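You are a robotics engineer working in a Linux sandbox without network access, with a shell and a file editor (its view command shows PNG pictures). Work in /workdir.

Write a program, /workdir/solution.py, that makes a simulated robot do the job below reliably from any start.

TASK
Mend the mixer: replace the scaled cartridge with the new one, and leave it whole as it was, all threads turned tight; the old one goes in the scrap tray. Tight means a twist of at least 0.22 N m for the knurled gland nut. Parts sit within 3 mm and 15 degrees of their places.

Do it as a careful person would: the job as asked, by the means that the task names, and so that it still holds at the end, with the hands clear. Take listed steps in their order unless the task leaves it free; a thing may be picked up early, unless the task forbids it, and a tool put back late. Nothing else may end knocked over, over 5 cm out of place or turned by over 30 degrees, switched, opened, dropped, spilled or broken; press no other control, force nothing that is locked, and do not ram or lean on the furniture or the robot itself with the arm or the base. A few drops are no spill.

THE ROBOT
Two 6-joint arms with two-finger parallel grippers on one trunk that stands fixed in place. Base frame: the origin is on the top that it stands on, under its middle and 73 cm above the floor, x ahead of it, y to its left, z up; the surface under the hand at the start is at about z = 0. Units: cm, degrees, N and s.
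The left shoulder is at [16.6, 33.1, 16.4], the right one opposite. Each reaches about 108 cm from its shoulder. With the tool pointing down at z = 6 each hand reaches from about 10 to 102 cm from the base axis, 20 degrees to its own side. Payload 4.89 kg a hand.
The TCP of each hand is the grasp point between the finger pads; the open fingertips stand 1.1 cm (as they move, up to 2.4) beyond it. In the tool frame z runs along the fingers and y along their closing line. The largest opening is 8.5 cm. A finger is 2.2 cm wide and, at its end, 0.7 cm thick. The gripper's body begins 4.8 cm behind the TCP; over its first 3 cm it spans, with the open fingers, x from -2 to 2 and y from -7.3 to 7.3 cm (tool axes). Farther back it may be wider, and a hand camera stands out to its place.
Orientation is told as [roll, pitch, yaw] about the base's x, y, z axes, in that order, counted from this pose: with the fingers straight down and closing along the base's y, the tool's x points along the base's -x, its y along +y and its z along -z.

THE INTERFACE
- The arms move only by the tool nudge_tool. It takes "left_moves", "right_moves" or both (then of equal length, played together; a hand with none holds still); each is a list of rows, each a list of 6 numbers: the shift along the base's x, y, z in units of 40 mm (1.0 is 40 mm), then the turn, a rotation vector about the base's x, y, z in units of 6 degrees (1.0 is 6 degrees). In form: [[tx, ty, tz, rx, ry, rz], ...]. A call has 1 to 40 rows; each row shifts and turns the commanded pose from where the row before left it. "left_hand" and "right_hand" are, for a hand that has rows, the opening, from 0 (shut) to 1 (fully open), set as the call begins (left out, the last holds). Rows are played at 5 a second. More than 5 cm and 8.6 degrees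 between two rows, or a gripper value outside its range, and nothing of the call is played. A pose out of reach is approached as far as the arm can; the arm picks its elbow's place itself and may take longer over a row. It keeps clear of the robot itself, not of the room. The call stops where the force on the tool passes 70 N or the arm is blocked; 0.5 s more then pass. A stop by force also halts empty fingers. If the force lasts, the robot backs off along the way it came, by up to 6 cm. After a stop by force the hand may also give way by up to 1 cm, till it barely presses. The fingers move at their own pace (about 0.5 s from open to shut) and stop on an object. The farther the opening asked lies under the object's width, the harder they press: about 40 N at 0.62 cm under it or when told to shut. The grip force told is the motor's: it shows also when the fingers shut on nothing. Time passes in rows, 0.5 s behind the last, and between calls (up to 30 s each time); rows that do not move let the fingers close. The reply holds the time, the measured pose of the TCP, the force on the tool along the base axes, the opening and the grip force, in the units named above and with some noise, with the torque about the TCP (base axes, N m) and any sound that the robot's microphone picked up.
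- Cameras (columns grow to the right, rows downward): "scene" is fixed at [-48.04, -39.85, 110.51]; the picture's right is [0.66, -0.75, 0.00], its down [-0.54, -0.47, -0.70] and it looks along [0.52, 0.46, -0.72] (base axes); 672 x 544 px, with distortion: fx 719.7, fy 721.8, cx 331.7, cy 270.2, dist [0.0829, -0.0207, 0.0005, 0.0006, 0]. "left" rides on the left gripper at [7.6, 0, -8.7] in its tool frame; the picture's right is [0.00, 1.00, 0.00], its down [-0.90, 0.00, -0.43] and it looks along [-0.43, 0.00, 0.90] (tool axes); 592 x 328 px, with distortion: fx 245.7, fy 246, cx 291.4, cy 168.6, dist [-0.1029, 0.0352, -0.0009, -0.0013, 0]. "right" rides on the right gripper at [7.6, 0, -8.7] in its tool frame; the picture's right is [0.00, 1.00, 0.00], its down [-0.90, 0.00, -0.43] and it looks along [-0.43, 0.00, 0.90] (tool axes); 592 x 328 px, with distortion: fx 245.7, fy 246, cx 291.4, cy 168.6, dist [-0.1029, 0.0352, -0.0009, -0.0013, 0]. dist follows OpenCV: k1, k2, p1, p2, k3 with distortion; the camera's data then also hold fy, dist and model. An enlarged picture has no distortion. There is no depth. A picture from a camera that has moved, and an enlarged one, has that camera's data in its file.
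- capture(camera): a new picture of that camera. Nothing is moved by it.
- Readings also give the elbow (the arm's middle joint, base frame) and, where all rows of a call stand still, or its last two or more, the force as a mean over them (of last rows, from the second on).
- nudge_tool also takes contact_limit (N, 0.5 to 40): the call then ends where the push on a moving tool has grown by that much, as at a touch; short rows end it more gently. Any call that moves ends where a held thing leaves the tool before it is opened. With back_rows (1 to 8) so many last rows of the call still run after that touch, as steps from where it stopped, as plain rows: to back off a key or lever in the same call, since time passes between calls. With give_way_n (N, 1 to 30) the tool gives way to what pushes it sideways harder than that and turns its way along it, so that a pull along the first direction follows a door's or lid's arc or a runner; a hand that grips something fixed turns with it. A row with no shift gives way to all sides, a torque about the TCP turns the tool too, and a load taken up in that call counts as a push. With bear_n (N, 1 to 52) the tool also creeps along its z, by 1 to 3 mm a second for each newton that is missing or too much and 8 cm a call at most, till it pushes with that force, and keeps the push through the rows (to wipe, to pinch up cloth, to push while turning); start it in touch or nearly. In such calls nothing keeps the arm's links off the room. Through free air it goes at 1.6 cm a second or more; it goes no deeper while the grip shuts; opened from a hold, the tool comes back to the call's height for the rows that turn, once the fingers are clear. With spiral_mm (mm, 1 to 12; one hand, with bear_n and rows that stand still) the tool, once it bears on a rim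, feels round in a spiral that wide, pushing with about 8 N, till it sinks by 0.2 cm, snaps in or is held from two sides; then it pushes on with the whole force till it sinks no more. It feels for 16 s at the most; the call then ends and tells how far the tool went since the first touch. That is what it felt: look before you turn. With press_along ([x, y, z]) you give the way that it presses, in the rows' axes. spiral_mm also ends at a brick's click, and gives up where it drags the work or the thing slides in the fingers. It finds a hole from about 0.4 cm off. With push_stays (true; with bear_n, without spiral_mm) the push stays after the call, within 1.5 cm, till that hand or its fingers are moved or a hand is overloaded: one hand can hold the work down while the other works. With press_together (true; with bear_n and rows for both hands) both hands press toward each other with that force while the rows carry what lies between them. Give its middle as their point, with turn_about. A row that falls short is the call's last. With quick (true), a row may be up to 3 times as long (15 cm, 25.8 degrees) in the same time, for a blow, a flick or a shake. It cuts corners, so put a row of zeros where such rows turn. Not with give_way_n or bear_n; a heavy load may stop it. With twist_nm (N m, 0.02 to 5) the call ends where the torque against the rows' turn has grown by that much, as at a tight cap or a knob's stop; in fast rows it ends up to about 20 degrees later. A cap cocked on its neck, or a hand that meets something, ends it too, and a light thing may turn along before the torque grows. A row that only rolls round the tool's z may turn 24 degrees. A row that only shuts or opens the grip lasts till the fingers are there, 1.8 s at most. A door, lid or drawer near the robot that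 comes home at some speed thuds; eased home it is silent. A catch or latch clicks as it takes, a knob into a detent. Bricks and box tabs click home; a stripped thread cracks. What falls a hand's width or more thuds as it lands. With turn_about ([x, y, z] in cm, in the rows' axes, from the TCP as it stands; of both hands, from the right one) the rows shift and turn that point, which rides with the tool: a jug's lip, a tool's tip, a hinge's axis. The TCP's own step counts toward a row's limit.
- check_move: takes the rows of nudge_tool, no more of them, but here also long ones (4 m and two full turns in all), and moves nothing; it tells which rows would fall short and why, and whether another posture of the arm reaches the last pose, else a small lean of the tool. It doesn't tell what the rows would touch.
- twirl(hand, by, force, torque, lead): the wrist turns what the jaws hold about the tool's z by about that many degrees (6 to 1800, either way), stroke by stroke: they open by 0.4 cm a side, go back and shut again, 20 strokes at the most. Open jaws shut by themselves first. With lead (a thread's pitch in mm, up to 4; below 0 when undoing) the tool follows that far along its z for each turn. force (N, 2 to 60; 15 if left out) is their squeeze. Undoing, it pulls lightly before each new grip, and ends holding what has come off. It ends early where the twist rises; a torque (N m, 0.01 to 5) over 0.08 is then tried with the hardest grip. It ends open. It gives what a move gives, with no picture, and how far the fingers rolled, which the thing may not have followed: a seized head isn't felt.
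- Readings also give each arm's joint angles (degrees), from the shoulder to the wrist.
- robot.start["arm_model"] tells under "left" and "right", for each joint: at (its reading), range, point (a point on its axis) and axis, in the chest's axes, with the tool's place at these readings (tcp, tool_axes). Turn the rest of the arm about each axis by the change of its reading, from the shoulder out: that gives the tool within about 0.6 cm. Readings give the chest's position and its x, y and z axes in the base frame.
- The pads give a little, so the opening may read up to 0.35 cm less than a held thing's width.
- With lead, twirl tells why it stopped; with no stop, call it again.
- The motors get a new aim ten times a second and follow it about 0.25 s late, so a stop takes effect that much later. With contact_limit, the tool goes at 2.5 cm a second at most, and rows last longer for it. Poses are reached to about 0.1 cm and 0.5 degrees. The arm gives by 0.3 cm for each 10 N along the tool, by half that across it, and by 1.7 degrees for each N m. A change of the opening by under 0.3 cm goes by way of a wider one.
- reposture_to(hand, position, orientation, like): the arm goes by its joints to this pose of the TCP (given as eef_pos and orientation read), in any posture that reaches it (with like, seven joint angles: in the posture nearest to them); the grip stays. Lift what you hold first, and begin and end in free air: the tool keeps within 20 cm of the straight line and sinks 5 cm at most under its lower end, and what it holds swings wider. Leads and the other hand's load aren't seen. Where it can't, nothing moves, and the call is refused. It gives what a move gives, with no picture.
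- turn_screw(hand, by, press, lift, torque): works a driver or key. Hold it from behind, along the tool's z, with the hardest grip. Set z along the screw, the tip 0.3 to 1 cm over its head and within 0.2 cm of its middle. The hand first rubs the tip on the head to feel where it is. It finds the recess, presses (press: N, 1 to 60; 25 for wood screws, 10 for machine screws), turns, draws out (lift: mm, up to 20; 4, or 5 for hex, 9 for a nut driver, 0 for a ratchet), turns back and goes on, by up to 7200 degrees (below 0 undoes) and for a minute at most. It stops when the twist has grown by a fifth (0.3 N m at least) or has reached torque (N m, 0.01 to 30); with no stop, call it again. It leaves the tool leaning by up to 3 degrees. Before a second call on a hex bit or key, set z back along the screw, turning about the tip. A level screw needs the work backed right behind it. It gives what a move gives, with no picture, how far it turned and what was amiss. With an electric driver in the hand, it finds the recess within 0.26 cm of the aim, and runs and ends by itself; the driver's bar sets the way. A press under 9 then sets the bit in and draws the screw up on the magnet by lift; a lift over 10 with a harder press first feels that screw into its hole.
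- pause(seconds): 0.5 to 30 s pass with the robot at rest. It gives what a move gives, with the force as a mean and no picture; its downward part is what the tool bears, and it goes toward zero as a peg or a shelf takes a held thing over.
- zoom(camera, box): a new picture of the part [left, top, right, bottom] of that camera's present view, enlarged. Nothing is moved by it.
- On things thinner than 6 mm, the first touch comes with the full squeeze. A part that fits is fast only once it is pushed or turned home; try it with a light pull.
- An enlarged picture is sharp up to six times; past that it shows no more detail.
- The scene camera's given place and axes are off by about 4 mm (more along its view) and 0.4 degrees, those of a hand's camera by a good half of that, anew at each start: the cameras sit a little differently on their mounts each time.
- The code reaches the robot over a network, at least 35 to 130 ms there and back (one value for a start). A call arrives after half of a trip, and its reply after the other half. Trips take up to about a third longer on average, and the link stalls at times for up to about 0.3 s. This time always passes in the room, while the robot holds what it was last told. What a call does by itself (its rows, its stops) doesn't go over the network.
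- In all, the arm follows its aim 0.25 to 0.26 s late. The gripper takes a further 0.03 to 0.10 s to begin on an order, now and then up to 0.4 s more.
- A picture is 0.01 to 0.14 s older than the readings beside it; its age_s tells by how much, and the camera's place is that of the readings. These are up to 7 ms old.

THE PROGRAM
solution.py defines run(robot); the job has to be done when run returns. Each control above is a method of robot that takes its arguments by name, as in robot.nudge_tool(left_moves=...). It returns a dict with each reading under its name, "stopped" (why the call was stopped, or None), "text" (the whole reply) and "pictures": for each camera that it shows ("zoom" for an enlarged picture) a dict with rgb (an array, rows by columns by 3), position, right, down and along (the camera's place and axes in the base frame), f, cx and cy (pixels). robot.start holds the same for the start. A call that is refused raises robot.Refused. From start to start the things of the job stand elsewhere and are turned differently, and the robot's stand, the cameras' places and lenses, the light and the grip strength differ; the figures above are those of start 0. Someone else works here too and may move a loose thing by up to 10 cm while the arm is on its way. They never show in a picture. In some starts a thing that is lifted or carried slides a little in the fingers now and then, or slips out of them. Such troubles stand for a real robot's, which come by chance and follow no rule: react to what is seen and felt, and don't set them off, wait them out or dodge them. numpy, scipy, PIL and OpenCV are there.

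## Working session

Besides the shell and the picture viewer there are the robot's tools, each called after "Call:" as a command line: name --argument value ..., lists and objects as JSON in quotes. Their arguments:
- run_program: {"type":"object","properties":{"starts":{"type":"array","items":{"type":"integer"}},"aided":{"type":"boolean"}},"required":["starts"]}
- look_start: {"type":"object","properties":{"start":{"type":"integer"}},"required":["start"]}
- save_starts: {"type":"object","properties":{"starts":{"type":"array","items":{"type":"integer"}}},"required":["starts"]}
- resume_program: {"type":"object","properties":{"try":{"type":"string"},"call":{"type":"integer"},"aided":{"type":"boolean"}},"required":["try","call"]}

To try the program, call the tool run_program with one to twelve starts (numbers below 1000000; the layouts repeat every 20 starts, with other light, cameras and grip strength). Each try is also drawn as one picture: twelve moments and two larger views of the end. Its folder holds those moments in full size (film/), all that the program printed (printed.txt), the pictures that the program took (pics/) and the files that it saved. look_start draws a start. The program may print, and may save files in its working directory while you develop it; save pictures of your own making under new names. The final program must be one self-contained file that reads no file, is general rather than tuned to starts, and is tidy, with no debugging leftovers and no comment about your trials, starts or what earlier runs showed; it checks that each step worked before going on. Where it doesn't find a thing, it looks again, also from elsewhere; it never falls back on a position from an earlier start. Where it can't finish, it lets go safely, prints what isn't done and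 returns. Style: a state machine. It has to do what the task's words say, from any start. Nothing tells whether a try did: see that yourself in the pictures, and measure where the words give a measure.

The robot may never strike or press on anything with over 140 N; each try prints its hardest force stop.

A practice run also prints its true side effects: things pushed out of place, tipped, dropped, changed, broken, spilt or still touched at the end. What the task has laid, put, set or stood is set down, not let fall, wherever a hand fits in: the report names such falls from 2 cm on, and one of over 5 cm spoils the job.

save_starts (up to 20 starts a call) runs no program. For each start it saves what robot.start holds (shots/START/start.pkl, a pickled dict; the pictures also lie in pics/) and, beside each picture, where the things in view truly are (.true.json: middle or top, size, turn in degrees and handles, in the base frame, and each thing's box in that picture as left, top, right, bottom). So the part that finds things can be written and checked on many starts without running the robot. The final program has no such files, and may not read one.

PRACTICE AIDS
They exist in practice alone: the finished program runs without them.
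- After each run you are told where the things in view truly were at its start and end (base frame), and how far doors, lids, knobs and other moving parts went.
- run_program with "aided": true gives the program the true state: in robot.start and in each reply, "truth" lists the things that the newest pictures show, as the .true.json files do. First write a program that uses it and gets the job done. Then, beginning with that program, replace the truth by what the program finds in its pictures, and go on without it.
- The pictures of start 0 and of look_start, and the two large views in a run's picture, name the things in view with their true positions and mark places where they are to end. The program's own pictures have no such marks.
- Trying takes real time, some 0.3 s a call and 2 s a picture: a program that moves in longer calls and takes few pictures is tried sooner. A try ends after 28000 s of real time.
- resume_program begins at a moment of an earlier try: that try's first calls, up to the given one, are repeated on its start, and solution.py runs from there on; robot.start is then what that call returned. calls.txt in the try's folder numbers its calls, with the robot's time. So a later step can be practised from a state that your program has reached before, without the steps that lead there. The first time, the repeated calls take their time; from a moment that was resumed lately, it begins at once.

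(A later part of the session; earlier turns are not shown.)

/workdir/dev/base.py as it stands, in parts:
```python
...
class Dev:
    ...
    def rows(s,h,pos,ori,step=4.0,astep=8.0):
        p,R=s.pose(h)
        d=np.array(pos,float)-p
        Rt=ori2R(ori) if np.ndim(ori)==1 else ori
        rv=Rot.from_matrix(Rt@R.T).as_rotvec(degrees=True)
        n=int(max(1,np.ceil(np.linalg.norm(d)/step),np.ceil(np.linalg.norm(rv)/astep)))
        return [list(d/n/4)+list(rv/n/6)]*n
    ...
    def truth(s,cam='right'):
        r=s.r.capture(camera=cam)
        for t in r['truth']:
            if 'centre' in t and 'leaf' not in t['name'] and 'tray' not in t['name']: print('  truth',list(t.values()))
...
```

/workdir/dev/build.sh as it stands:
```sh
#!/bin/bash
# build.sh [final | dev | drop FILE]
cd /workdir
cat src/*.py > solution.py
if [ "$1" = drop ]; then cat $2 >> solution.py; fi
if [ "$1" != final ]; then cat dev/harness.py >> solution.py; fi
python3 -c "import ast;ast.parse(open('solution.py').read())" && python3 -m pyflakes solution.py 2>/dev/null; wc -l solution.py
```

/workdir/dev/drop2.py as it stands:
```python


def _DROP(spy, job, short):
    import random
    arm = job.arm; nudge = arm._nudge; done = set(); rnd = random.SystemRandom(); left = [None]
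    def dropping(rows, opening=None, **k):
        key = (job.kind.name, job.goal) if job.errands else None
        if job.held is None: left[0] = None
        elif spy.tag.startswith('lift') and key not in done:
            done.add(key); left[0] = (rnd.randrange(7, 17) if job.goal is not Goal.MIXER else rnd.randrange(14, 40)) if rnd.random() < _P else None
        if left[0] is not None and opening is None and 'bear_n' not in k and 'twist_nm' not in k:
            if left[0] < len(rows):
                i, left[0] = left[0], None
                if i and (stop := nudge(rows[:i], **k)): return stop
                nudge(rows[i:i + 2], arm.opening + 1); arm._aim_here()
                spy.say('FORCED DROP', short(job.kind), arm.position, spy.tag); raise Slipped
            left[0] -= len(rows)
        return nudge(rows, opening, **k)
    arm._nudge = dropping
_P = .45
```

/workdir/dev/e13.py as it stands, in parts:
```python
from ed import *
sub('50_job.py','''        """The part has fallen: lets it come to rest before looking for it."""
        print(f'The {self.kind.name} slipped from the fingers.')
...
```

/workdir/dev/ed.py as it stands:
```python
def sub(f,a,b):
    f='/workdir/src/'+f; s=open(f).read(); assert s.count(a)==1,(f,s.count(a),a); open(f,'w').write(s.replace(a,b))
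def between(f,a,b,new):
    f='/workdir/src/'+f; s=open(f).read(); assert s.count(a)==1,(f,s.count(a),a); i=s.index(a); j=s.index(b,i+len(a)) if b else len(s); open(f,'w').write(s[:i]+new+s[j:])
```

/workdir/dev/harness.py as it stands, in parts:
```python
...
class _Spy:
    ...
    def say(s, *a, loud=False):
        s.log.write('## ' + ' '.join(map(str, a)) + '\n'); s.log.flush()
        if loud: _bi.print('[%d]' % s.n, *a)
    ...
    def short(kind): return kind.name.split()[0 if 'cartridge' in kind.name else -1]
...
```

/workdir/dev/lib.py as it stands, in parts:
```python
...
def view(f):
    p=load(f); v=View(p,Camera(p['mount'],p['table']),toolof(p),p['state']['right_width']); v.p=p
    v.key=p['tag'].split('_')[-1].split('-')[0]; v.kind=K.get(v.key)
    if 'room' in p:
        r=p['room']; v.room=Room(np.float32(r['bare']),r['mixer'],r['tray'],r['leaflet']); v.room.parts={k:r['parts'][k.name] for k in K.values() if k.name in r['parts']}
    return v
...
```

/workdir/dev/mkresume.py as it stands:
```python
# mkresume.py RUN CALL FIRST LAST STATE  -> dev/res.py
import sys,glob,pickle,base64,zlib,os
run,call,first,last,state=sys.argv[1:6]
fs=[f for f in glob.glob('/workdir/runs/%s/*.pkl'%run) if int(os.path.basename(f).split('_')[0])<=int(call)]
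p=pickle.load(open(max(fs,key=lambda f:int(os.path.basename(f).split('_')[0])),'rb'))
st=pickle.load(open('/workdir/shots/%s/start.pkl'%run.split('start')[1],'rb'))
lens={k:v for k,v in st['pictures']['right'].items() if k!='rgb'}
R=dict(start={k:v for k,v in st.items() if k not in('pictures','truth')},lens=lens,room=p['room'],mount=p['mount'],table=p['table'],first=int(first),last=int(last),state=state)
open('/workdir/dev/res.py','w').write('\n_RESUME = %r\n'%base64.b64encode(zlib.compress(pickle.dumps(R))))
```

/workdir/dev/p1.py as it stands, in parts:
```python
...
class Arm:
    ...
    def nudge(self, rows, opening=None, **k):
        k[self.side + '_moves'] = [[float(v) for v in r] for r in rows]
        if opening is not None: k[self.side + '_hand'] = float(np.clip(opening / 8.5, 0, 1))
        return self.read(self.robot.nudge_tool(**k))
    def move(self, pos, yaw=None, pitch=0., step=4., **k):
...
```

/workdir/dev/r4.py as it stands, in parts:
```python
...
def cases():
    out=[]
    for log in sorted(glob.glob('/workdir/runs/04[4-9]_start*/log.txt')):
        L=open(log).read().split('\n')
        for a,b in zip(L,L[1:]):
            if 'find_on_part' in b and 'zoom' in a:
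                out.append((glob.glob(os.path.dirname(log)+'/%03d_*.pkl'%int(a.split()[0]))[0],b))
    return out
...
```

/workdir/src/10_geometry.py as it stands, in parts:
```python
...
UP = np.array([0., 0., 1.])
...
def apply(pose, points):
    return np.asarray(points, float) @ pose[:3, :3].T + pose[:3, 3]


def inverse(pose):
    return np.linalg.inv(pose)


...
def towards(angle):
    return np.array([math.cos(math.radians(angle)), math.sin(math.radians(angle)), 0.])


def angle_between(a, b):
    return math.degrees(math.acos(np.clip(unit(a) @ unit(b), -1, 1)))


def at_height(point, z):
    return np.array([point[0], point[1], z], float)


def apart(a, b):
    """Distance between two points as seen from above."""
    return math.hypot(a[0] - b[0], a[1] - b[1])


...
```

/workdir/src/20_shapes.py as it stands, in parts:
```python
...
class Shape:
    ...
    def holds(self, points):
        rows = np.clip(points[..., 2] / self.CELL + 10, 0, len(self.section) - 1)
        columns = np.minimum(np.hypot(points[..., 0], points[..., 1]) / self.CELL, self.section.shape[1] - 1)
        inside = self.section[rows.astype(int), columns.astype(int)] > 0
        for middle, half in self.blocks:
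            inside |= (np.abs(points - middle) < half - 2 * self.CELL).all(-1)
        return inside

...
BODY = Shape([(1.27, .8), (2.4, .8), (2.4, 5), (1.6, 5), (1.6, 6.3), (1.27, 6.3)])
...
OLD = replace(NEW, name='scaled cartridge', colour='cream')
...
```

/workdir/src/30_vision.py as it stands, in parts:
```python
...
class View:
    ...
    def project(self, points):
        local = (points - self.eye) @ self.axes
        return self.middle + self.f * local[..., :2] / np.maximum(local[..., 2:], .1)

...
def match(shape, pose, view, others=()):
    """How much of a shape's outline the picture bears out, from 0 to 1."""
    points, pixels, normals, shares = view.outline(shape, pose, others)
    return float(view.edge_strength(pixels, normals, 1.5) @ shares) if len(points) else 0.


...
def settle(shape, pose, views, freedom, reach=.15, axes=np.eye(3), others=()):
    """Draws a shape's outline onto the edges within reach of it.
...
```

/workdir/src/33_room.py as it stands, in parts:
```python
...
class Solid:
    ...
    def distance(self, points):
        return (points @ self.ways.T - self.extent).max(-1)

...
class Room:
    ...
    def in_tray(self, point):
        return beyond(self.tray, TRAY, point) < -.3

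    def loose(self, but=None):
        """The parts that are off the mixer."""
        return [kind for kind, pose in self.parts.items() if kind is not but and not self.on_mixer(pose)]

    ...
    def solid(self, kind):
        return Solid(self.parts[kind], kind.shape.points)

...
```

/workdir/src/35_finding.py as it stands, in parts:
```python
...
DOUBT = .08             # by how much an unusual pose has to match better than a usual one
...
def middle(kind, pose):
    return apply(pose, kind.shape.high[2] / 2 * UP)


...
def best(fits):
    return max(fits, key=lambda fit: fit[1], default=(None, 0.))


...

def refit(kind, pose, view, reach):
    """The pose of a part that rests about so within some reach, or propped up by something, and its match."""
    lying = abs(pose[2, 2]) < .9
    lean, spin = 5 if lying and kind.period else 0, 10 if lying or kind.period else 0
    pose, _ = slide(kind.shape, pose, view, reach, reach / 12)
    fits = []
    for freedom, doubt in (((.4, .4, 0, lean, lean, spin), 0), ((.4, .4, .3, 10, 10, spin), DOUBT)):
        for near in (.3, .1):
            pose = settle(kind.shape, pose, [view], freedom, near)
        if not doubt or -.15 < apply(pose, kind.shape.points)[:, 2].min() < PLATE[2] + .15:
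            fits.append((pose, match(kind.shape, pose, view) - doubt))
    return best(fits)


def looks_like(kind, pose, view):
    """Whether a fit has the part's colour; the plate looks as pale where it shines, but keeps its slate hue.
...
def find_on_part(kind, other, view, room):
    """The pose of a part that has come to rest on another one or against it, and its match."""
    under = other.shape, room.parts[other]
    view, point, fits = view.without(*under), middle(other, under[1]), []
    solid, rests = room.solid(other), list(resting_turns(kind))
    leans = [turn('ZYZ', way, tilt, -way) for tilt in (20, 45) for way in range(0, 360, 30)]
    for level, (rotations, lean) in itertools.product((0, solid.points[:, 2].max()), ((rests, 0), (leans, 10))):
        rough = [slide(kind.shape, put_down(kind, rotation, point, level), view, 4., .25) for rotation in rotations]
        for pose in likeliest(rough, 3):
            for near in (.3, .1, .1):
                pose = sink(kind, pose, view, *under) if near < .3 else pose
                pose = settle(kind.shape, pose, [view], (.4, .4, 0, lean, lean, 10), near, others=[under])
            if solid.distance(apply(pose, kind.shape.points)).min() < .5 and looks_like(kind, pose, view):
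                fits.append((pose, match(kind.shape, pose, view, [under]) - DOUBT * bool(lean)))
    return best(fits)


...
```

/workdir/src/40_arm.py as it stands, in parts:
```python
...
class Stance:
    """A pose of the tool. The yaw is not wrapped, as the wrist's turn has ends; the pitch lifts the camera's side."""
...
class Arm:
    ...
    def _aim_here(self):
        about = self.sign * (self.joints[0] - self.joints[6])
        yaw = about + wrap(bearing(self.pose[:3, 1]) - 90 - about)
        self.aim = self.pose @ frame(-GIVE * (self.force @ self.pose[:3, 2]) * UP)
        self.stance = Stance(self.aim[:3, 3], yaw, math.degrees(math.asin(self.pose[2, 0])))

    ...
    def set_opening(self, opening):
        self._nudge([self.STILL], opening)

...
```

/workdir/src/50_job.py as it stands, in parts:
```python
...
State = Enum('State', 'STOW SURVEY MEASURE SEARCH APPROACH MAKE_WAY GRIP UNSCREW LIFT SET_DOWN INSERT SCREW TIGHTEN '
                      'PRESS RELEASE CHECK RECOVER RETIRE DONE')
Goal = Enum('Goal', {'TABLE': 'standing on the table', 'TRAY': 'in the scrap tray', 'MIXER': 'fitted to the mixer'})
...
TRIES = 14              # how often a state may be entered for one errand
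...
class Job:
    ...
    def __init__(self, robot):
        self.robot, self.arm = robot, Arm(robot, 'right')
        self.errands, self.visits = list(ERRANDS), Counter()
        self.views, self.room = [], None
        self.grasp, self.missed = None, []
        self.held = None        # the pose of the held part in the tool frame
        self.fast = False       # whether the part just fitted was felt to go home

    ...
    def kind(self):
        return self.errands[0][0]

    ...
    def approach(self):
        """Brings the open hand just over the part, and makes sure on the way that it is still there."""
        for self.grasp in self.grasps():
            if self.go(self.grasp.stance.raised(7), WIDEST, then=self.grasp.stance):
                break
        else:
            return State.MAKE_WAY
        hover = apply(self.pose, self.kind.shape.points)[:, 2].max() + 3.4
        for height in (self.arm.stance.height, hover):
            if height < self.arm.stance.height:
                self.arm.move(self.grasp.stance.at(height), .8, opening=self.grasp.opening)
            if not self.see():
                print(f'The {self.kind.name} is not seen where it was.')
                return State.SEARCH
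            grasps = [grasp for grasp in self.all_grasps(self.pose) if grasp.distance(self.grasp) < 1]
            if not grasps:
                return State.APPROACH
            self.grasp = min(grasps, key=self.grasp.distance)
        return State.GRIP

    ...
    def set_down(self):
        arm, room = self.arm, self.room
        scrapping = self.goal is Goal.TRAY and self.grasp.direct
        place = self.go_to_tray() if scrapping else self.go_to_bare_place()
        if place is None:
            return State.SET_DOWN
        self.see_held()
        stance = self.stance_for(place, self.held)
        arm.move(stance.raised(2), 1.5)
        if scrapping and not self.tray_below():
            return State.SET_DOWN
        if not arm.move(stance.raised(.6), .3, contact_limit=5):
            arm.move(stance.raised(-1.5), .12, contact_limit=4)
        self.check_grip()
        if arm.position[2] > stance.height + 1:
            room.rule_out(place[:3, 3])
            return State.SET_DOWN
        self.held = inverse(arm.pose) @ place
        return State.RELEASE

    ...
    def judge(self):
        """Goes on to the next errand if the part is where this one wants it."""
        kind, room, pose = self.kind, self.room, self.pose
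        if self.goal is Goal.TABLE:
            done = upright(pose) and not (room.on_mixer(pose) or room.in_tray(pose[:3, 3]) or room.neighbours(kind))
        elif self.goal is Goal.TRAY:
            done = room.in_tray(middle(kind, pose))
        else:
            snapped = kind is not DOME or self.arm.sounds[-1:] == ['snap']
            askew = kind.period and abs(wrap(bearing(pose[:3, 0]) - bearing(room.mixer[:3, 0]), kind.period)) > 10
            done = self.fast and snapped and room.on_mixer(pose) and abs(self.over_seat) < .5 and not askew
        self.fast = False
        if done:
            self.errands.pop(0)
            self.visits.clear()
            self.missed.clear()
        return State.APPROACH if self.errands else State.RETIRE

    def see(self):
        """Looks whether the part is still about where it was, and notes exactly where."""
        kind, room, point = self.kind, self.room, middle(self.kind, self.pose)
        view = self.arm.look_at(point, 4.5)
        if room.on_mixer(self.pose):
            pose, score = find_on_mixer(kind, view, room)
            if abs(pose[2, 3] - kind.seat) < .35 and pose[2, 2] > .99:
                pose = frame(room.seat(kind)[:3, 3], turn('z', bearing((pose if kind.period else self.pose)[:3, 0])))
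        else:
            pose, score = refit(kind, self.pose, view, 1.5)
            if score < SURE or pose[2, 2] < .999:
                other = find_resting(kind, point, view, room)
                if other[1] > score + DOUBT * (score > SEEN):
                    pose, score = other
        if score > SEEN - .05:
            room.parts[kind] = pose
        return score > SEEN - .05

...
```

View /workdir/pics/a.png

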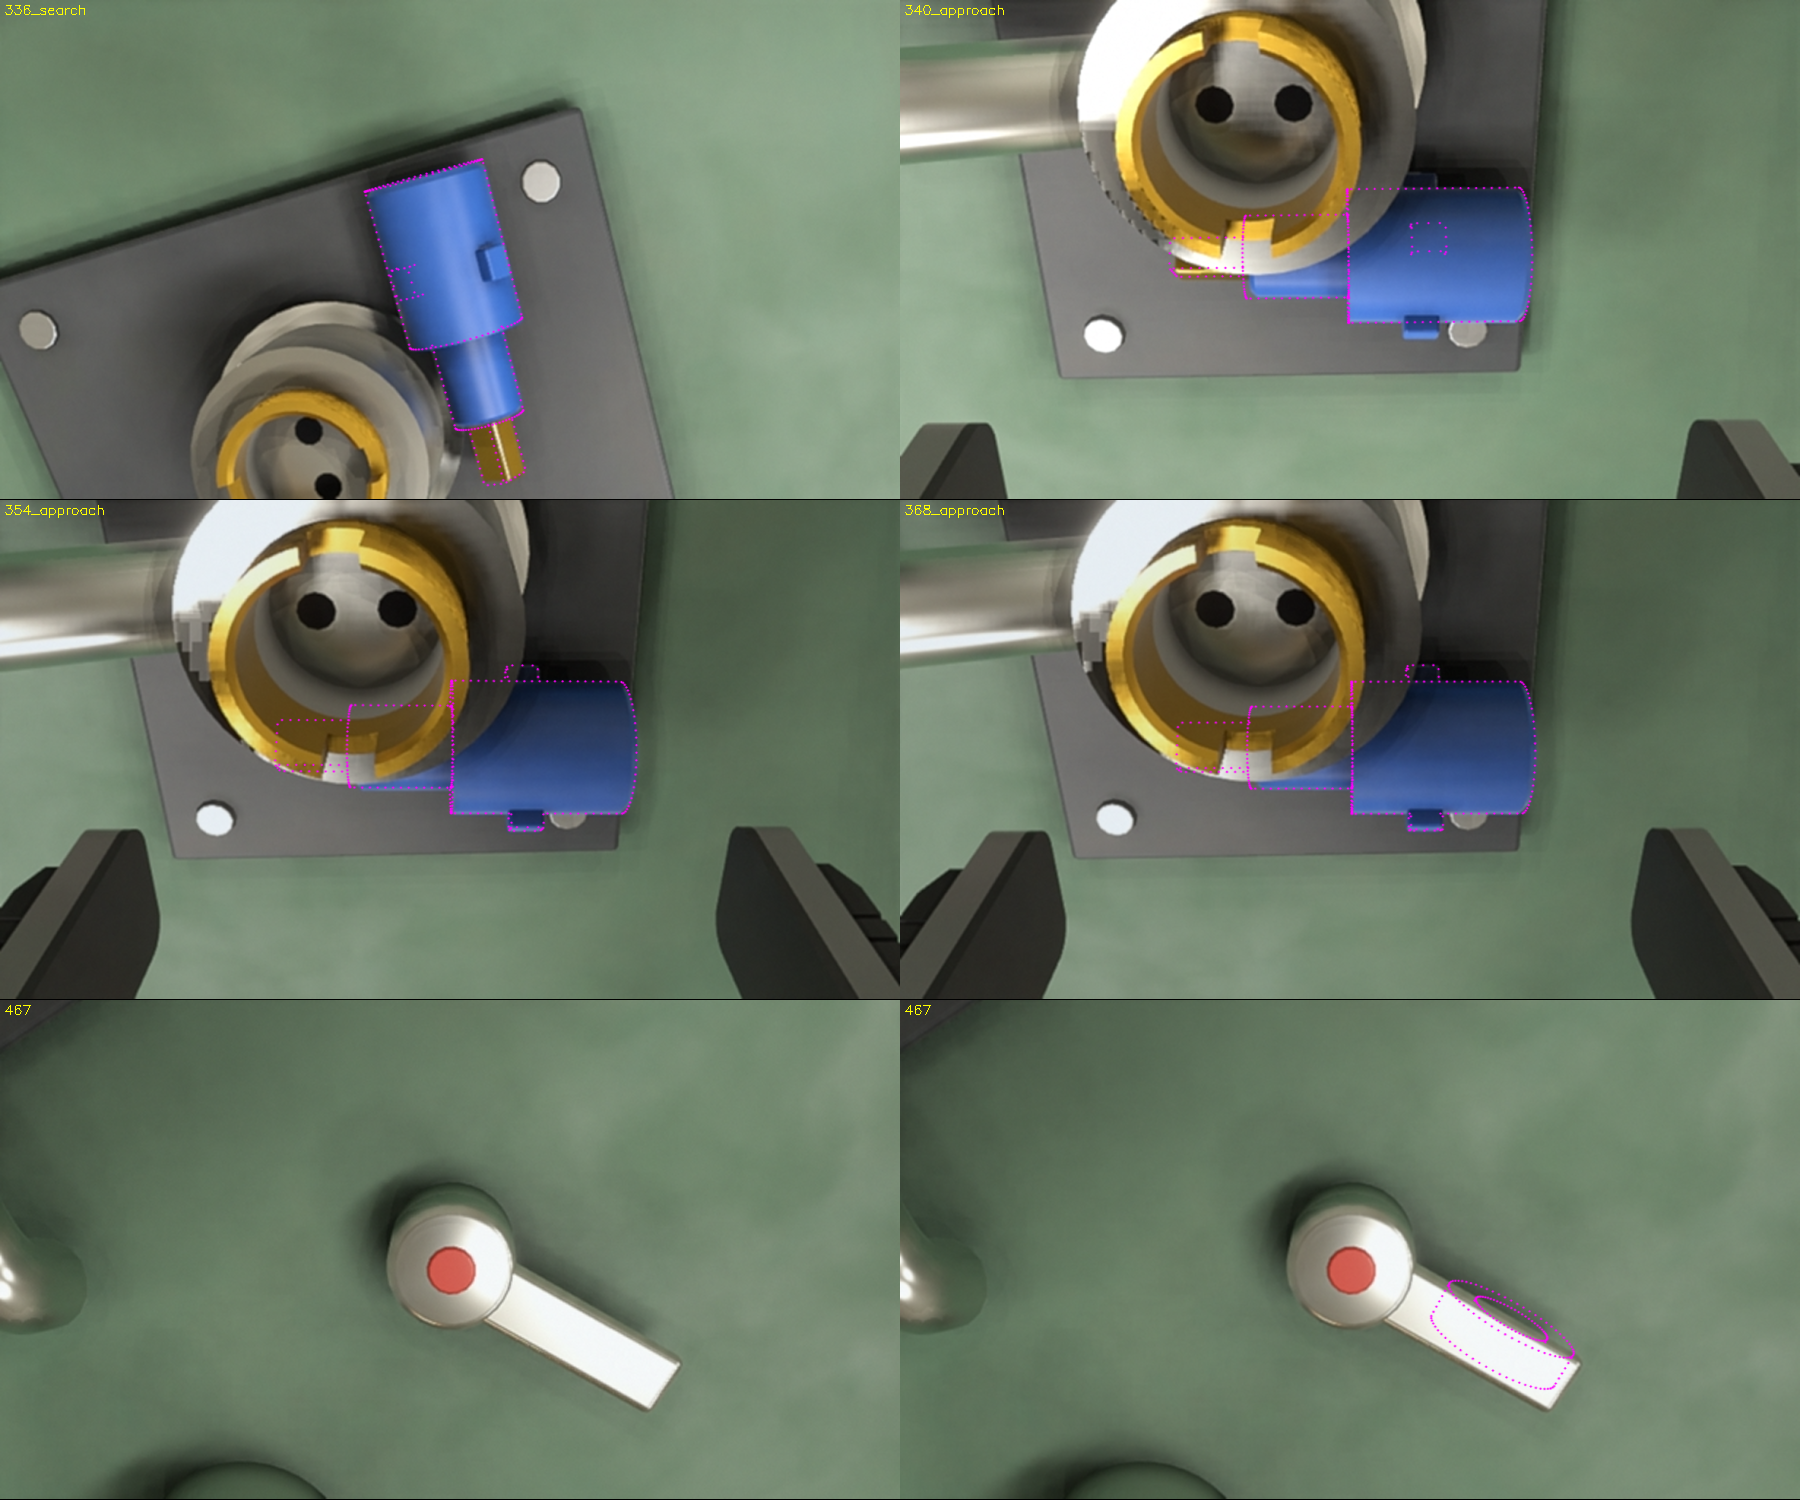

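```bash
cd /workdir; cat dev/r4.py; nproc; grep -c find_on_part runs/04[4-8]*/log.txt | grep -v ":0" | tr '\n' ' '
```

```text
from lib import *
import re,time
from multiprocessing import Pool
def cases():
    out=[]
    for log in sorted(glob.glob('/workdir/runs/04[4-9]_start*/log.txt')):
        L=open(log).read().split('\n')
        for a,b in zip(L,L[1:]):
            if 'find_on_part' in b and 'zoom' in a:
                out.append((glob.glob(os.path.dirname(log)+'/%03d_*.pkl'%int(a.split()[0]))[0],b))
    return out
def one(c):
    f,old=c; v=view(f); room=v.room
    other=min(room.loose(but=v.kind),key=lambda k:np.linalg.norm(v.project(middle(k,room.parts[k]))-v.size/2))
    t0=time.process_time(); pose,s=find_on_part(v.kind,other,v,room); t=truth(v.p,v.key)
    there=t is not None and apart(t['centre'],middle(other,room.parts[other]))<5.5
    txt='%s on %s: %.2f (old %s)'%(short(f)[4:],other.name[-5:],s,old.split()[3])
    if pose is not None and there:
        c=apply(pose,(v.kind.shape.low+v.kind.shape.high)/2); txt+=' err %s tilt %.0f/%s'%(c-t['centre'],angle_between(pose[:3,2],UP),t['tilt'])
    return there,s,txt+' %.0fs'%(time.process_time()-t0)
if __name__=='__main__':
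    R=Pool(os.cpu_count()).map(one,cases())
    for there,s,txt in R:
        if there: print(txt)
    print('negatives',sum(not r[0] for r in R)); 
    for there,s,txt in sorted(R,key=lambda r:-r[1]):
        if not there and s>.38: print(txt)
2
runs/044_start400/log.txt:4 runs/044_start401/log.txt:2 runs/044_start402/log.txt:4 runs/044_start403/log.txt:3 runs/044_start404/log.txt:4 runs/044_start405/log.txt:2 runs/044_start406/log.txt:7 runs/044_start407/log.txt:3 runs/044_start408/log.txt:3 runs/044_start409/log.txt:9 runs/044_start410/log.txt:6 runs/044_start411/log.txt:4 runs/045_start400/log.txt:7 runs/045_start412/log.txt:6 runs/045_start413/log.txt:4 runs/045_start414/log.txt:4 runs/045_start415/log.txt:5 runs/045_start416/log.txt:6 runs/045_start417/log.txt:7 runs/045_start418/log.txt:6 runs/045_start419/log.txt:6 runs/045_start420/log.txt:13 runs/045_start422/log.txt:7 runs/045_start427/log.txt:6 runs/046_start441/log.txt:1 runs/046_start443/log.txt:2 runs/046_start444/log.txt:1 runs/046_start445/log.txt:2 runs/046_start446/log.txt:42 runs/046_start448/log.txt:2 runs/046_start449/log.txt:2 runs/046_start450/log.txt:3 runs/046_start451/log.txt:2 runs/046_start452/log.txt:6 runs/046_start455/log.txt:4 runs/046_start458/log.txt:2 runs/048_start460/log.txt:1 runs/048_start462/log.txt:1 runs/048_start467/log.txt:124 
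```

```bash
cd /workdir/dev; cat > r6.py <<'E'
from r4 import *
def two(c):
    f,old=c; v=view(f); room=v.room
    other=min(room.loose(but=v.kind),key=lambda k:np.linalg.norm(v.project(middle(k,room.parts[k]))-v.size/2))
    pose,s=find_on_part(v.kind,other,v,room); t=truth(v.p,v.key)
    if pose is None: return False,0,''
    there=t is not None and apart(t['centre'],middle(other,room.parts[other]))<5.5
    pen=other.shape.holds(apply(inverse(room.parts[other])@pose,v.kind.shape.points)).mean()
    txt='%s on %s: %.2f pen %.2f'%(short(f)[4:],other.name[-5:],s,pen)
    if there:
        c=apply(pose,(v.kind.shape.low+v.kind.shape.high)/2); txt+=' err %.1f tilt %.0f/%s'%(np.linalg.norm(c-t['centre']),angle_between(pose[:3,2],UP),t['tilt'])
    return there,s,txt
if __name__=='__main__':
    C=[c for c in cases() if float(c[1].split()[3])>.42]; print(len(C))
    R=Pool(2).map(two,C)
    for k in (True,False):
        print('there',k)
        for there,s,txt in sorted(R,key=lambda r:-r[1]):
            if there==k and s>.45: print(txt)
E
time python3 r6.py
```

```text
113
there True
441/358_search_ring-mix on dome: 0.88 pen 0.00 err 0.3 tilt 10/0
460/361_search_ring-mix on d nut: 0.87 pen 0.00 err 0.0 tilt 0/0
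417/282_search_ring-tab on lever: 0.87 pen 0.00 err 0.3 tilt 10/180
420/272_search_ring-tab on dome: 0.82 pen 0.00 err 0.0 tilt 0/180
400/200_search_nut-tab on dome: 0.82 pen 0.00 err 0.0 tilt 0/0
408/398_search_ring-mix on dome: 0.81 pen 0.00 err 0.0 tilt 0/0
411/266_search_ring-tab on dome: 0.80 pen 0.00 err 0.1 tilt 0/0
413/138_search_nut-tab on dome: 0.80 pen 0.00 err 0.1 tilt 0/0
413/183_search_ring-tab on lever: 0.80 pen 0.00 err 0.1 tilt 0/1
406/192_search_nut-tab on dome: 0.80 pen 0.00 err 0.0 tilt 0/0
419/502_search_ring-mix on d nut: 0.79 pen 0.00 err 0.0 tilt 0/0
403/258_search_ring-tab on dome: 0.79 pen 0.00 err 0.0 tilt 0/0
405/220_search_nut-tab on dome: 0.79 pen 0.00 err 0.0 tilt 0/0
404/255_search_ring-tab on dome: 0.79 pen 0.00 err 0.1 tilt 0/0
400/270_search_ring-tab on lever: 0.78 pen 0.00 err 0.0 tilt 0/0
414/333_search_ring-mix on dome: 0.78 pen 0.00 err 0.1 tilt 0/0
420/492_search_ring-mix on dome: 0.78 pen 0.00 err 0.0 tilt 0/180
402/274_search_nut-tab on dome: 0.78 pen 0.00 err 0.0 tilt 0/0
418/289_search_ring-tab on dome: 0.78 pen 0.00 err 0.0 tilt 0/0
408/255_search_ring-tab on lever: 0.78 pen 0.00 err 0.1 tilt 0/0
412/244_search_ring-tab on dome: 0.77 pen 0.00 err 0.1 tilt 0/0
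403/322_search_ring-tab on lever: 0.77 pen 0.00 err 0.1 tilt 0/0
410/224_search_nut-tab on dome: 0.77 pen 0.00 err 0.0 tilt 0/0
414/216_search_ring-tab on dome: 0.77 pen 0.00 err 0.0 tilt 0/0
418/312_search_ring-tab on dome: 0.77 pen 0.00 err 0.1 tilt 0/0
416/470_search_ring-mix on dome: 0.76 pen 0.00 err 0.1 tilt 0/0
412/266_search_ring-tab on lever: 0.76 pen 0.00 err 0.0 tilt 0/2
409/387_search_ring-tab on dome: 0.76 pen 0.00 err 0.0 tilt 0/0
418/430_search_ring-mix on dome: 0.76 pen 0.00 err 0.0 tilt 0/0
419/387_search_ring-tab on lever: 0.76 pen 0.00 err 0.1 tilt 0/0
417/260_search_ring-tab on d nut: 0.76 pen 0.00 err 0.1 tilt 0/0
404/595_search_ring-mix on dome: 0.76 pen 0.00 err 0.1 tilt 0/0
410/665_search_ring-mix on dome: 0.76 pen 0.00 err 0.1 tilt 0/0
416/278_search_ring-tab on dome: 0.75 pen 0.00 err 0.1 tilt 0/0
407/289_search_ring-tab on lever: 0.75 pen 0.00 err 0.1 tilt 0/2
411/522_search_ring-mix on d nut: 0.75 pen 0.00 err 0.1 tilt 0/0
410/310_search_ring-tab on dome: 0.75 pen 0.00 err 0.0 tilt 0/0
402/362_search_ring-tab on lever: 0.75 pen 0.00 err 0.0 tilt 0/2
415/241_search_ring-tab on lever: 0.74 pen 0.00 err 0.1 tilt 0/180
403/621_search_ring-mix on dome: 0.74 pen 0.00 err 0.1 tilt 0/0
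409/279_search_ring-tab on dome: 0.74 pen 0.00 err 0.0 tilt 0/0
410/424_search_ring-tab on dome: 0.74 pen 0.00 err 0.0 tilt 0/0
427/420_search_ring-mix on d nut: 0.73 pen 0.00 err 0.0 tilt 0/0
412/381_search_ring-mix on d nut: 0.73 pen 0.00 err 0.1 tilt 0/0
414/238_search_ring-tab on dome: 0.73 pen 0.00 err 0.1 tilt 0/0
413/304_search_ring-mix on d nut: 0.73 pen 0.00 err 0.1 tilt 0/180
406/418_search_ring-tab on d nut: 0.73 pen 0.00 err 0.0 tilt 0/0
400/247_search_ring-tab on d nut: 0.72 pen 0.00 err 0.1 tilt 0/0
405/528_search_ring-mix on d nut: 0.72 pen 0.00 err 0.1 tilt 0/180
415/360_search_ring-mix on d nut: 0.72 pen 0.00 err 0.1 tilt 0/180
419/365_search_ring-tab on d nut: 0.72 pen 0.00 err 0.1 tilt 0/0
406/355_search_ring-tab on d nut: 0.72 pen 0.00 err 0.1 tilt 0/0
416/300_search_ring-tab on lever: 0.72 pen 0.00 err 0.0 tilt 0/0
452/229_search_scaled-tra on lever: 0.72 pen 0.00 err 0.0 tilt 0/0
402/609_search_ring-mix on lever: 0.72 pen 0.00 err 0.0 tilt 0/1
422/139_search_nut-tab on lever: 0.71 pen 0.00 err 0.1 tilt 90/90
458/296_search_ring-mix on lever: 0.71 pen 0.00 err 0.5 tilt 1/0
427/276_search_ring-tab on lever: 0.71 pen 0.00 err 0.2 tilt 15/0
417/406_search_ring-mix on d nut: 0.71 pen 0.00 err 0.1 tilt 0/180
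427/090_search_dome-tab on lever: 0.70 pen 0.00 err 0.2 tilt 27/27
407/223_search_ring-tab on d nut: 0.70 pen 0.00 err 0.0 tilt 0/0
401/271_search_ring-tab on d nut: 0.70 pen 0.00 err 0.1 tilt 0/0
411/378_search_ring-tab on dome: 0.69 pen 0.00 err 0.1 tilt 0/0
451/190_search_scaled-tra on dome: 0.69 pen 0.00 err 0.1 tilt 0/0
400/414_search_ring-mix on d nut: 0.69 pen 0.00 err 0.0 tilt 0/0
409/639_search_ring-mix on d nut: 0.69 pen 0.00 err 0.1 tilt 0/0
420/093_search_dome-tab on lever: 0.68 pen 0.00 err 0.2 tilt 90/91
410/362_search_ring-tab on dome: 0.68 pen 0.00 err 0.0 tilt 0/0
401/449_search_new-mix on d nut: 0.68 pen 0.00 err 0.1 tilt 0/0
427/253_search_ring-tab on d nut: 0.67 pen 0.00 err 0.0 tilt 0/0
420/443_search_new-mix on d nut: 0.67 pen 0.00 err 0.0 tilt 0/0
417/327_search_scaled-tra on dome: 0.67 pen 0.00 err 0.1 tilt 0/0
404/407_search_ring-tab on dome: 0.66 pen 0.00 err 0.1 tilt 0/0
400/362_search_new-mix on d nut: 0.66 pen 0.00 err 0.1 tilt 0/0
412/336_search_new-mix on dome: 0.65 pen 0.00 err 0.1 tilt 0/0
407/486_search_ring-mix on d nut: 0.65 pen 0.00 err 0.1 tilt 0/0
415/290_search_scaled-tra on dome: 0.65 pen 0.00 err 0.0 tilt 0/0
402/517_search_new-mix on dome: 0.64 pen 0.00 err 0.0 tilt 0/0
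418/357_search_scaled-tra on  ring: 0.63 pen 0.00 err 0.1 tilt 0/0
400/315_search_scaled-tra on  ring: 0.63 pen 0.00 err 0.1 tilt 0/0
419/432_search_scaled-tra on dome: 0.62 pen 0.00 err 0.1 tilt 0/0
417/215_search_nut-tab on ridge: 0.62 pen 0.00 err 0.8 tilt 26/24
416/089_search_dome-tab on lever: 0.62 pen 0.00 err 0.4 tilt 90/91
445/356_search_ring-mix on lever: 0.62 pen 0.00 err 2.3 tilt 0/0
422/292_search_scaled-tra on dome: 0.62 pen 0.00 err 0.1 tilt 0/0
400/358_search_ring-tab on lever: 0.62 pen 0.00 err 0.5 tilt 24/23
400/313_search_ring-tab on lever: 0.61 pen 0.00 err 0.5 tilt 23/23
406/575_search_new-mix on lever: 0.61 pen 0.00 err 0.0 tilt 0/0
410/501_search_scaled-tra on d nut: 0.61 pen 0.00 err 0.0 tilt 0/0
420/353_search_scaled-tra on d nut: 0.59 pen 0.00 err 0.1 tilt 0/0
452/341_search_ring-mix on ridge: 0.58 pen 0.00 err 0.4 tilt 61/117
408/166_search_nut-tab on lever: 0.57 pen 0.06 err 0.3 tilt 33/34
400/267_search_ring-tab on dome: 0.56 pen 0.00 err 2.2 tilt 0/23
420/169_search_nut-tab on lever: 0.51 pen 0.00 err 0.7 tilt 90/90
420/318_search_scaled-tra on d nut: 0.51 pen 0.00 err 0.0 tilt 0/0
417/212_search_nut-tab on lever: 0.51 pen 0.00 err 2.4 tilt 90/24
420/417_search_new-mix on d nut: 0.51 pen 0.00 err 0.1 tilt 0/0
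409/528_search_new-mix on d nut: 0.51 pen 0.00 err 0.1 tilt 0/0
462/270_search_ring-tab on dome: 0.50 pen 0.00 err 4.0 tilt 0/180
451/285_search_ring-mix on d nut: 0.49 pen 0.00 err 3.2 tilt 0/0
443/287_search_ring-mix on lever: 0.47 pen 0.08 err 5.9 tilt 90/0
there False
467/277_search_ring-mix on lever: 0.61 pen 0.08
467/838_search_ring-mix on lever: 0.56 pen 0.08
467/510_search_ring-mix on lever: 0.55 pen 0.08
467/1713_search_ring-mix on lever: 0.53 pen 0.09
467/860_search_ring-mix on lever: 0.53 pen 0.07
467/1188_search_ring-mix on lever: 0.51 pen 0.08
467/1829_search_ring-mix on lever: 0.49 pen 0.50
467/1902_search_ring-mix on lever: 0.47 pen 0.05
real	1m55.667s
user	3m31.550s
sys	0m14.689s
```

```bash
cd /workdir/dev; cat > e14.py <<'E'
from ed import *
sub('35_finding.py','''            if solid.distance(apply(pose, kind.shape.points)).min() < .5 and looks_like(kind, pose, view):
                fits.append((pose, match(kind.shape, pose, view, [under]) - DOUBT * bool(lean)))
''','''            points = apply(pose, kind.shape.points)
            if solid.distance(points).min() < .5 and looks_like(kind, pose, view):
                overlap = other.shape.holds(apply(inverse(under[1]), points)).mean()
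                fits.append((pose, match(kind.shape, pose, view, [under]) - DOUBT * bool(lean) - 2 * overlap))
''')
sub('35_finding.py','def refit(kind, pose, view, reach):','def refit(kind, pose, view, reach, others=()):')
sub('35_finding.py','''            pose = settle(kind.shape, pose, [view], freedom, near)
''','''            pose = settle(kind.shape, pose, [view], freedom, near, others=others)
''')
sub('35_finding.py','''            fits.append((pose, match(kind.shape, pose, view) - doubt))
    return best(fits)


def looks_like''','''            fits.append((pose, match(kind.shape, pose, view, others) - doubt))
    return best(fits)


def looks_like''')
sub('50_job.py','refit(kind, self.pose, view, 1.5)','refit(kind, self.pose, view, 1.5, [(BODY, room.mixer)])')
sub('50_job.py','''is not seen where it was.')
''','''is not seen where it was.')
                self.missed.append(self.grasp)
''')
E
python3 e14.py; time python3 r6.py > r6.out; grep -c . r6.out; tail -16 r6.out; cd ..; dev/build.sh drop dev/drop2.py
```

```text
107
420/353_search_scaled-tra on d nut: 0.59 pen 0.00 err 0.1 tilt 0/0
452/341_search_ring-mix on ridge: 0.58 pen 0.00 err 0.4 tilt 61/117
400/267_search_ring-tab on dome: 0.56 pen 0.00 err 2.2 tilt 0/23
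420/169_search_nut-tab on lever: 0.51 pen 0.00 err 0.7 tilt 90/90
420/318_search_scaled-tra on d nut: 0.51 pen 0.00 err 0.0 tilt 0/0
417/212_search_nut-tab on lever: 0.51 pen 0.00 err 2.4 tilt 90/24
420/417_search_new-mix on d nut: 0.51 pen 0.00 err 0.1 tilt 0/0
409/528_search_new-mix on d nut: 0.51 pen 0.00 err 0.1 tilt 0/0
462/270_search_ring-tab on dome: 0.50 pen 0.00 err 4.0 tilt 0/180
451/285_search_ring-mix on d nut: 0.49 pen 0.00 err 3.2 tilt 0/0
there False
467/277_search_ring-mix on lever: 0.56 pen 0.00
467/510_search_ring-mix on lever: 0.50 pen 0.00
467/860_search_ring-mix on lever: 0.50 pen 0.00
467/1188_search_ring-mix on lever: 0.46 pen 0.00
467/1713_search_ring-mix on lever: 0.45 pen 0.00
1651 solution.py
real	1m49.812s
user	3m23.829s
sys	0m11.306s
```

Call:
save_starts --starts '[466]'

```text
shots/466: start.pkl, pics/000_scene.true.json, pics/000_right.true.json, pics/000_left.true.json
```

```bash
cd /workdir; sed -n 328,335p runs/048_start466/calls.txt | cut -c1-120; python3 dev/mkresume.py 048_start466 332 6 11 SEARCH; dev/build.sh drop dev/res.py
```

```text
328 445.6 s nudge_tool
329 448.2 s pause
330 448.3 s check_move
331 449.3 s nudge_tool
332 449.4 s zoom
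333 450.5 s check_move
334 451.7 s nudge_tool
335 451.8 s capture
1633 solution.py
```

Call:
resume_program --try "048_start466" --call 331 --aided true

```text
start 466: the program ran to its end; ended at 794 s after 244 calls; force stops 0; side effects: none; picture: runs/050_start466/film.png
truly, at the start (base frame, cm): new cartridge middle [14.9, 3.9, 3.2], turned -138.0 degrees; mixer lever middle [22.0, 20.0, 10.0], turned -90.0 degrees; chrome dome middle [24.0, 20.0, 6.9], turned -90.0 degrees; scrap tray top [27.2, -2.4, 0.4], turned 5.0 degrees; mixer leaflet middle [45.9, 20.9, 13.3], turned -88.0 degrees; scrap tray middle [27.2, -2.4, 1.3], turned 5.0 degrees
truly, at the end (base frame, cm): mixer lever middle [22.1, 20.0, 10.0], turned -90.0 degrees; chrome dome middle [24.0, 20.0, 6.9], turned -84.0 degrees; scaled cartridge middle [27.4, -2.5, 3.6], turned -42.0 degrees; scrap tray top [27.2, -2.4, 0.4], turned 5.0 degrees; mixer leaflet middle [45.9, 20.9, 13.3], turned -88.0 degrees; scrap tray middle [27.2, -2.4, 1.3], turned 5.0 degrees
[189] The gland nut took a twist of 0.34 N m.
[244] Done: the mixer is whole with its new cartridge, and the scaled one is in the tray.
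[244] t 794.4 real 242 extra: sear:new-mix#0 sear:new-mix#31 ap gr li se re ch ap gr li re ch
```

```bash
cd /workdir/dev; cat > e15.py <<'E'
from ed import *
sub('50_job.py','# whether the part just fitted was felt to go home','# whether the part just placed was felt to go home')
sub('50_job.py','''        self.held = inverse(arm.pose) @ place
        return State.RELEASE''','''        self.held, self.fast = inverse(arm.pose) @ place, scrapping
        return State.RELEASE''')
sub('50_job.py','''        elif self.goal is Goal.TRAY:
            done = room.in_tray(middle(kind, pose))
''','''        elif self.goal is Goal.TRAY:    # what fell in is taken up and set down, unless the hand can't get at it
            done = room.in_tray(middle(kind, pose)) and (self.fast or self.visits[State.APPROACH] > TRIES / 2)
''')
E
python3 e15.py
cat > tray.py <<'E'


def _DROP1(spy, job, short):
    import random
    arm = job.arm; nudge = arm._nudge; done = set(); rnd = random.SystemRandom(); left = [None]
    def dropping(rows, opening=None, **k):
        key = (job.kind.name, job.goal) if job.errands else None
        if job.held is None: left[0] = None
        elif spy.tag.startswith('lift') and key not in done and job.kind is not OLD:
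            done.add(key); left[0] = rnd.randrange(5, 36) if rnd.random() < .3 else None
        if left[0] is not None and opening is None and 'bear_n' not in k and 'twist_nm' not in k:
            if left[0] < len(rows):
                i, left[0] = left[0], None
                if i and (stop := nudge(rows[:i], **k)): return stop
                nudge(rows[i:i + 2], arm.opening + 1); arm._aim_here()
                spy.say('FORCED DROP', short(job.kind), arm.position, spy.tag); raise Slipped
            left[0] -= len(rows)
        return nudge(rows, opening, **k)
    arm._nudge = dropping


def _DROP(spy, job, short):
    import random
    _DROP1(spy, job, short)
    rnd = random.SystemRandom(); arm = job.arm; f = job.go_to_tray; n = [0]
    def g():
        place = f()
        if place is not None and not n[0]:
            n[0] = 1
            arm.move(Stance(at_height(arm.stance.position + rnd.uniform(0, 3) * towards(rnd.uniform(0, 360)), rnd.uniform(11, 20)), arm.stance.yaw, rnd.uniform(0, 25)), 1.5)
            arm.set_opening(job.grasp.opening); spy.say('FORCED DROP in tray'); raise Slipped
        return place
    job.go_to_tray = g
E
cd ..; dev/build.sh drop dev/tray.py
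```

```text
1664 solution.py
```

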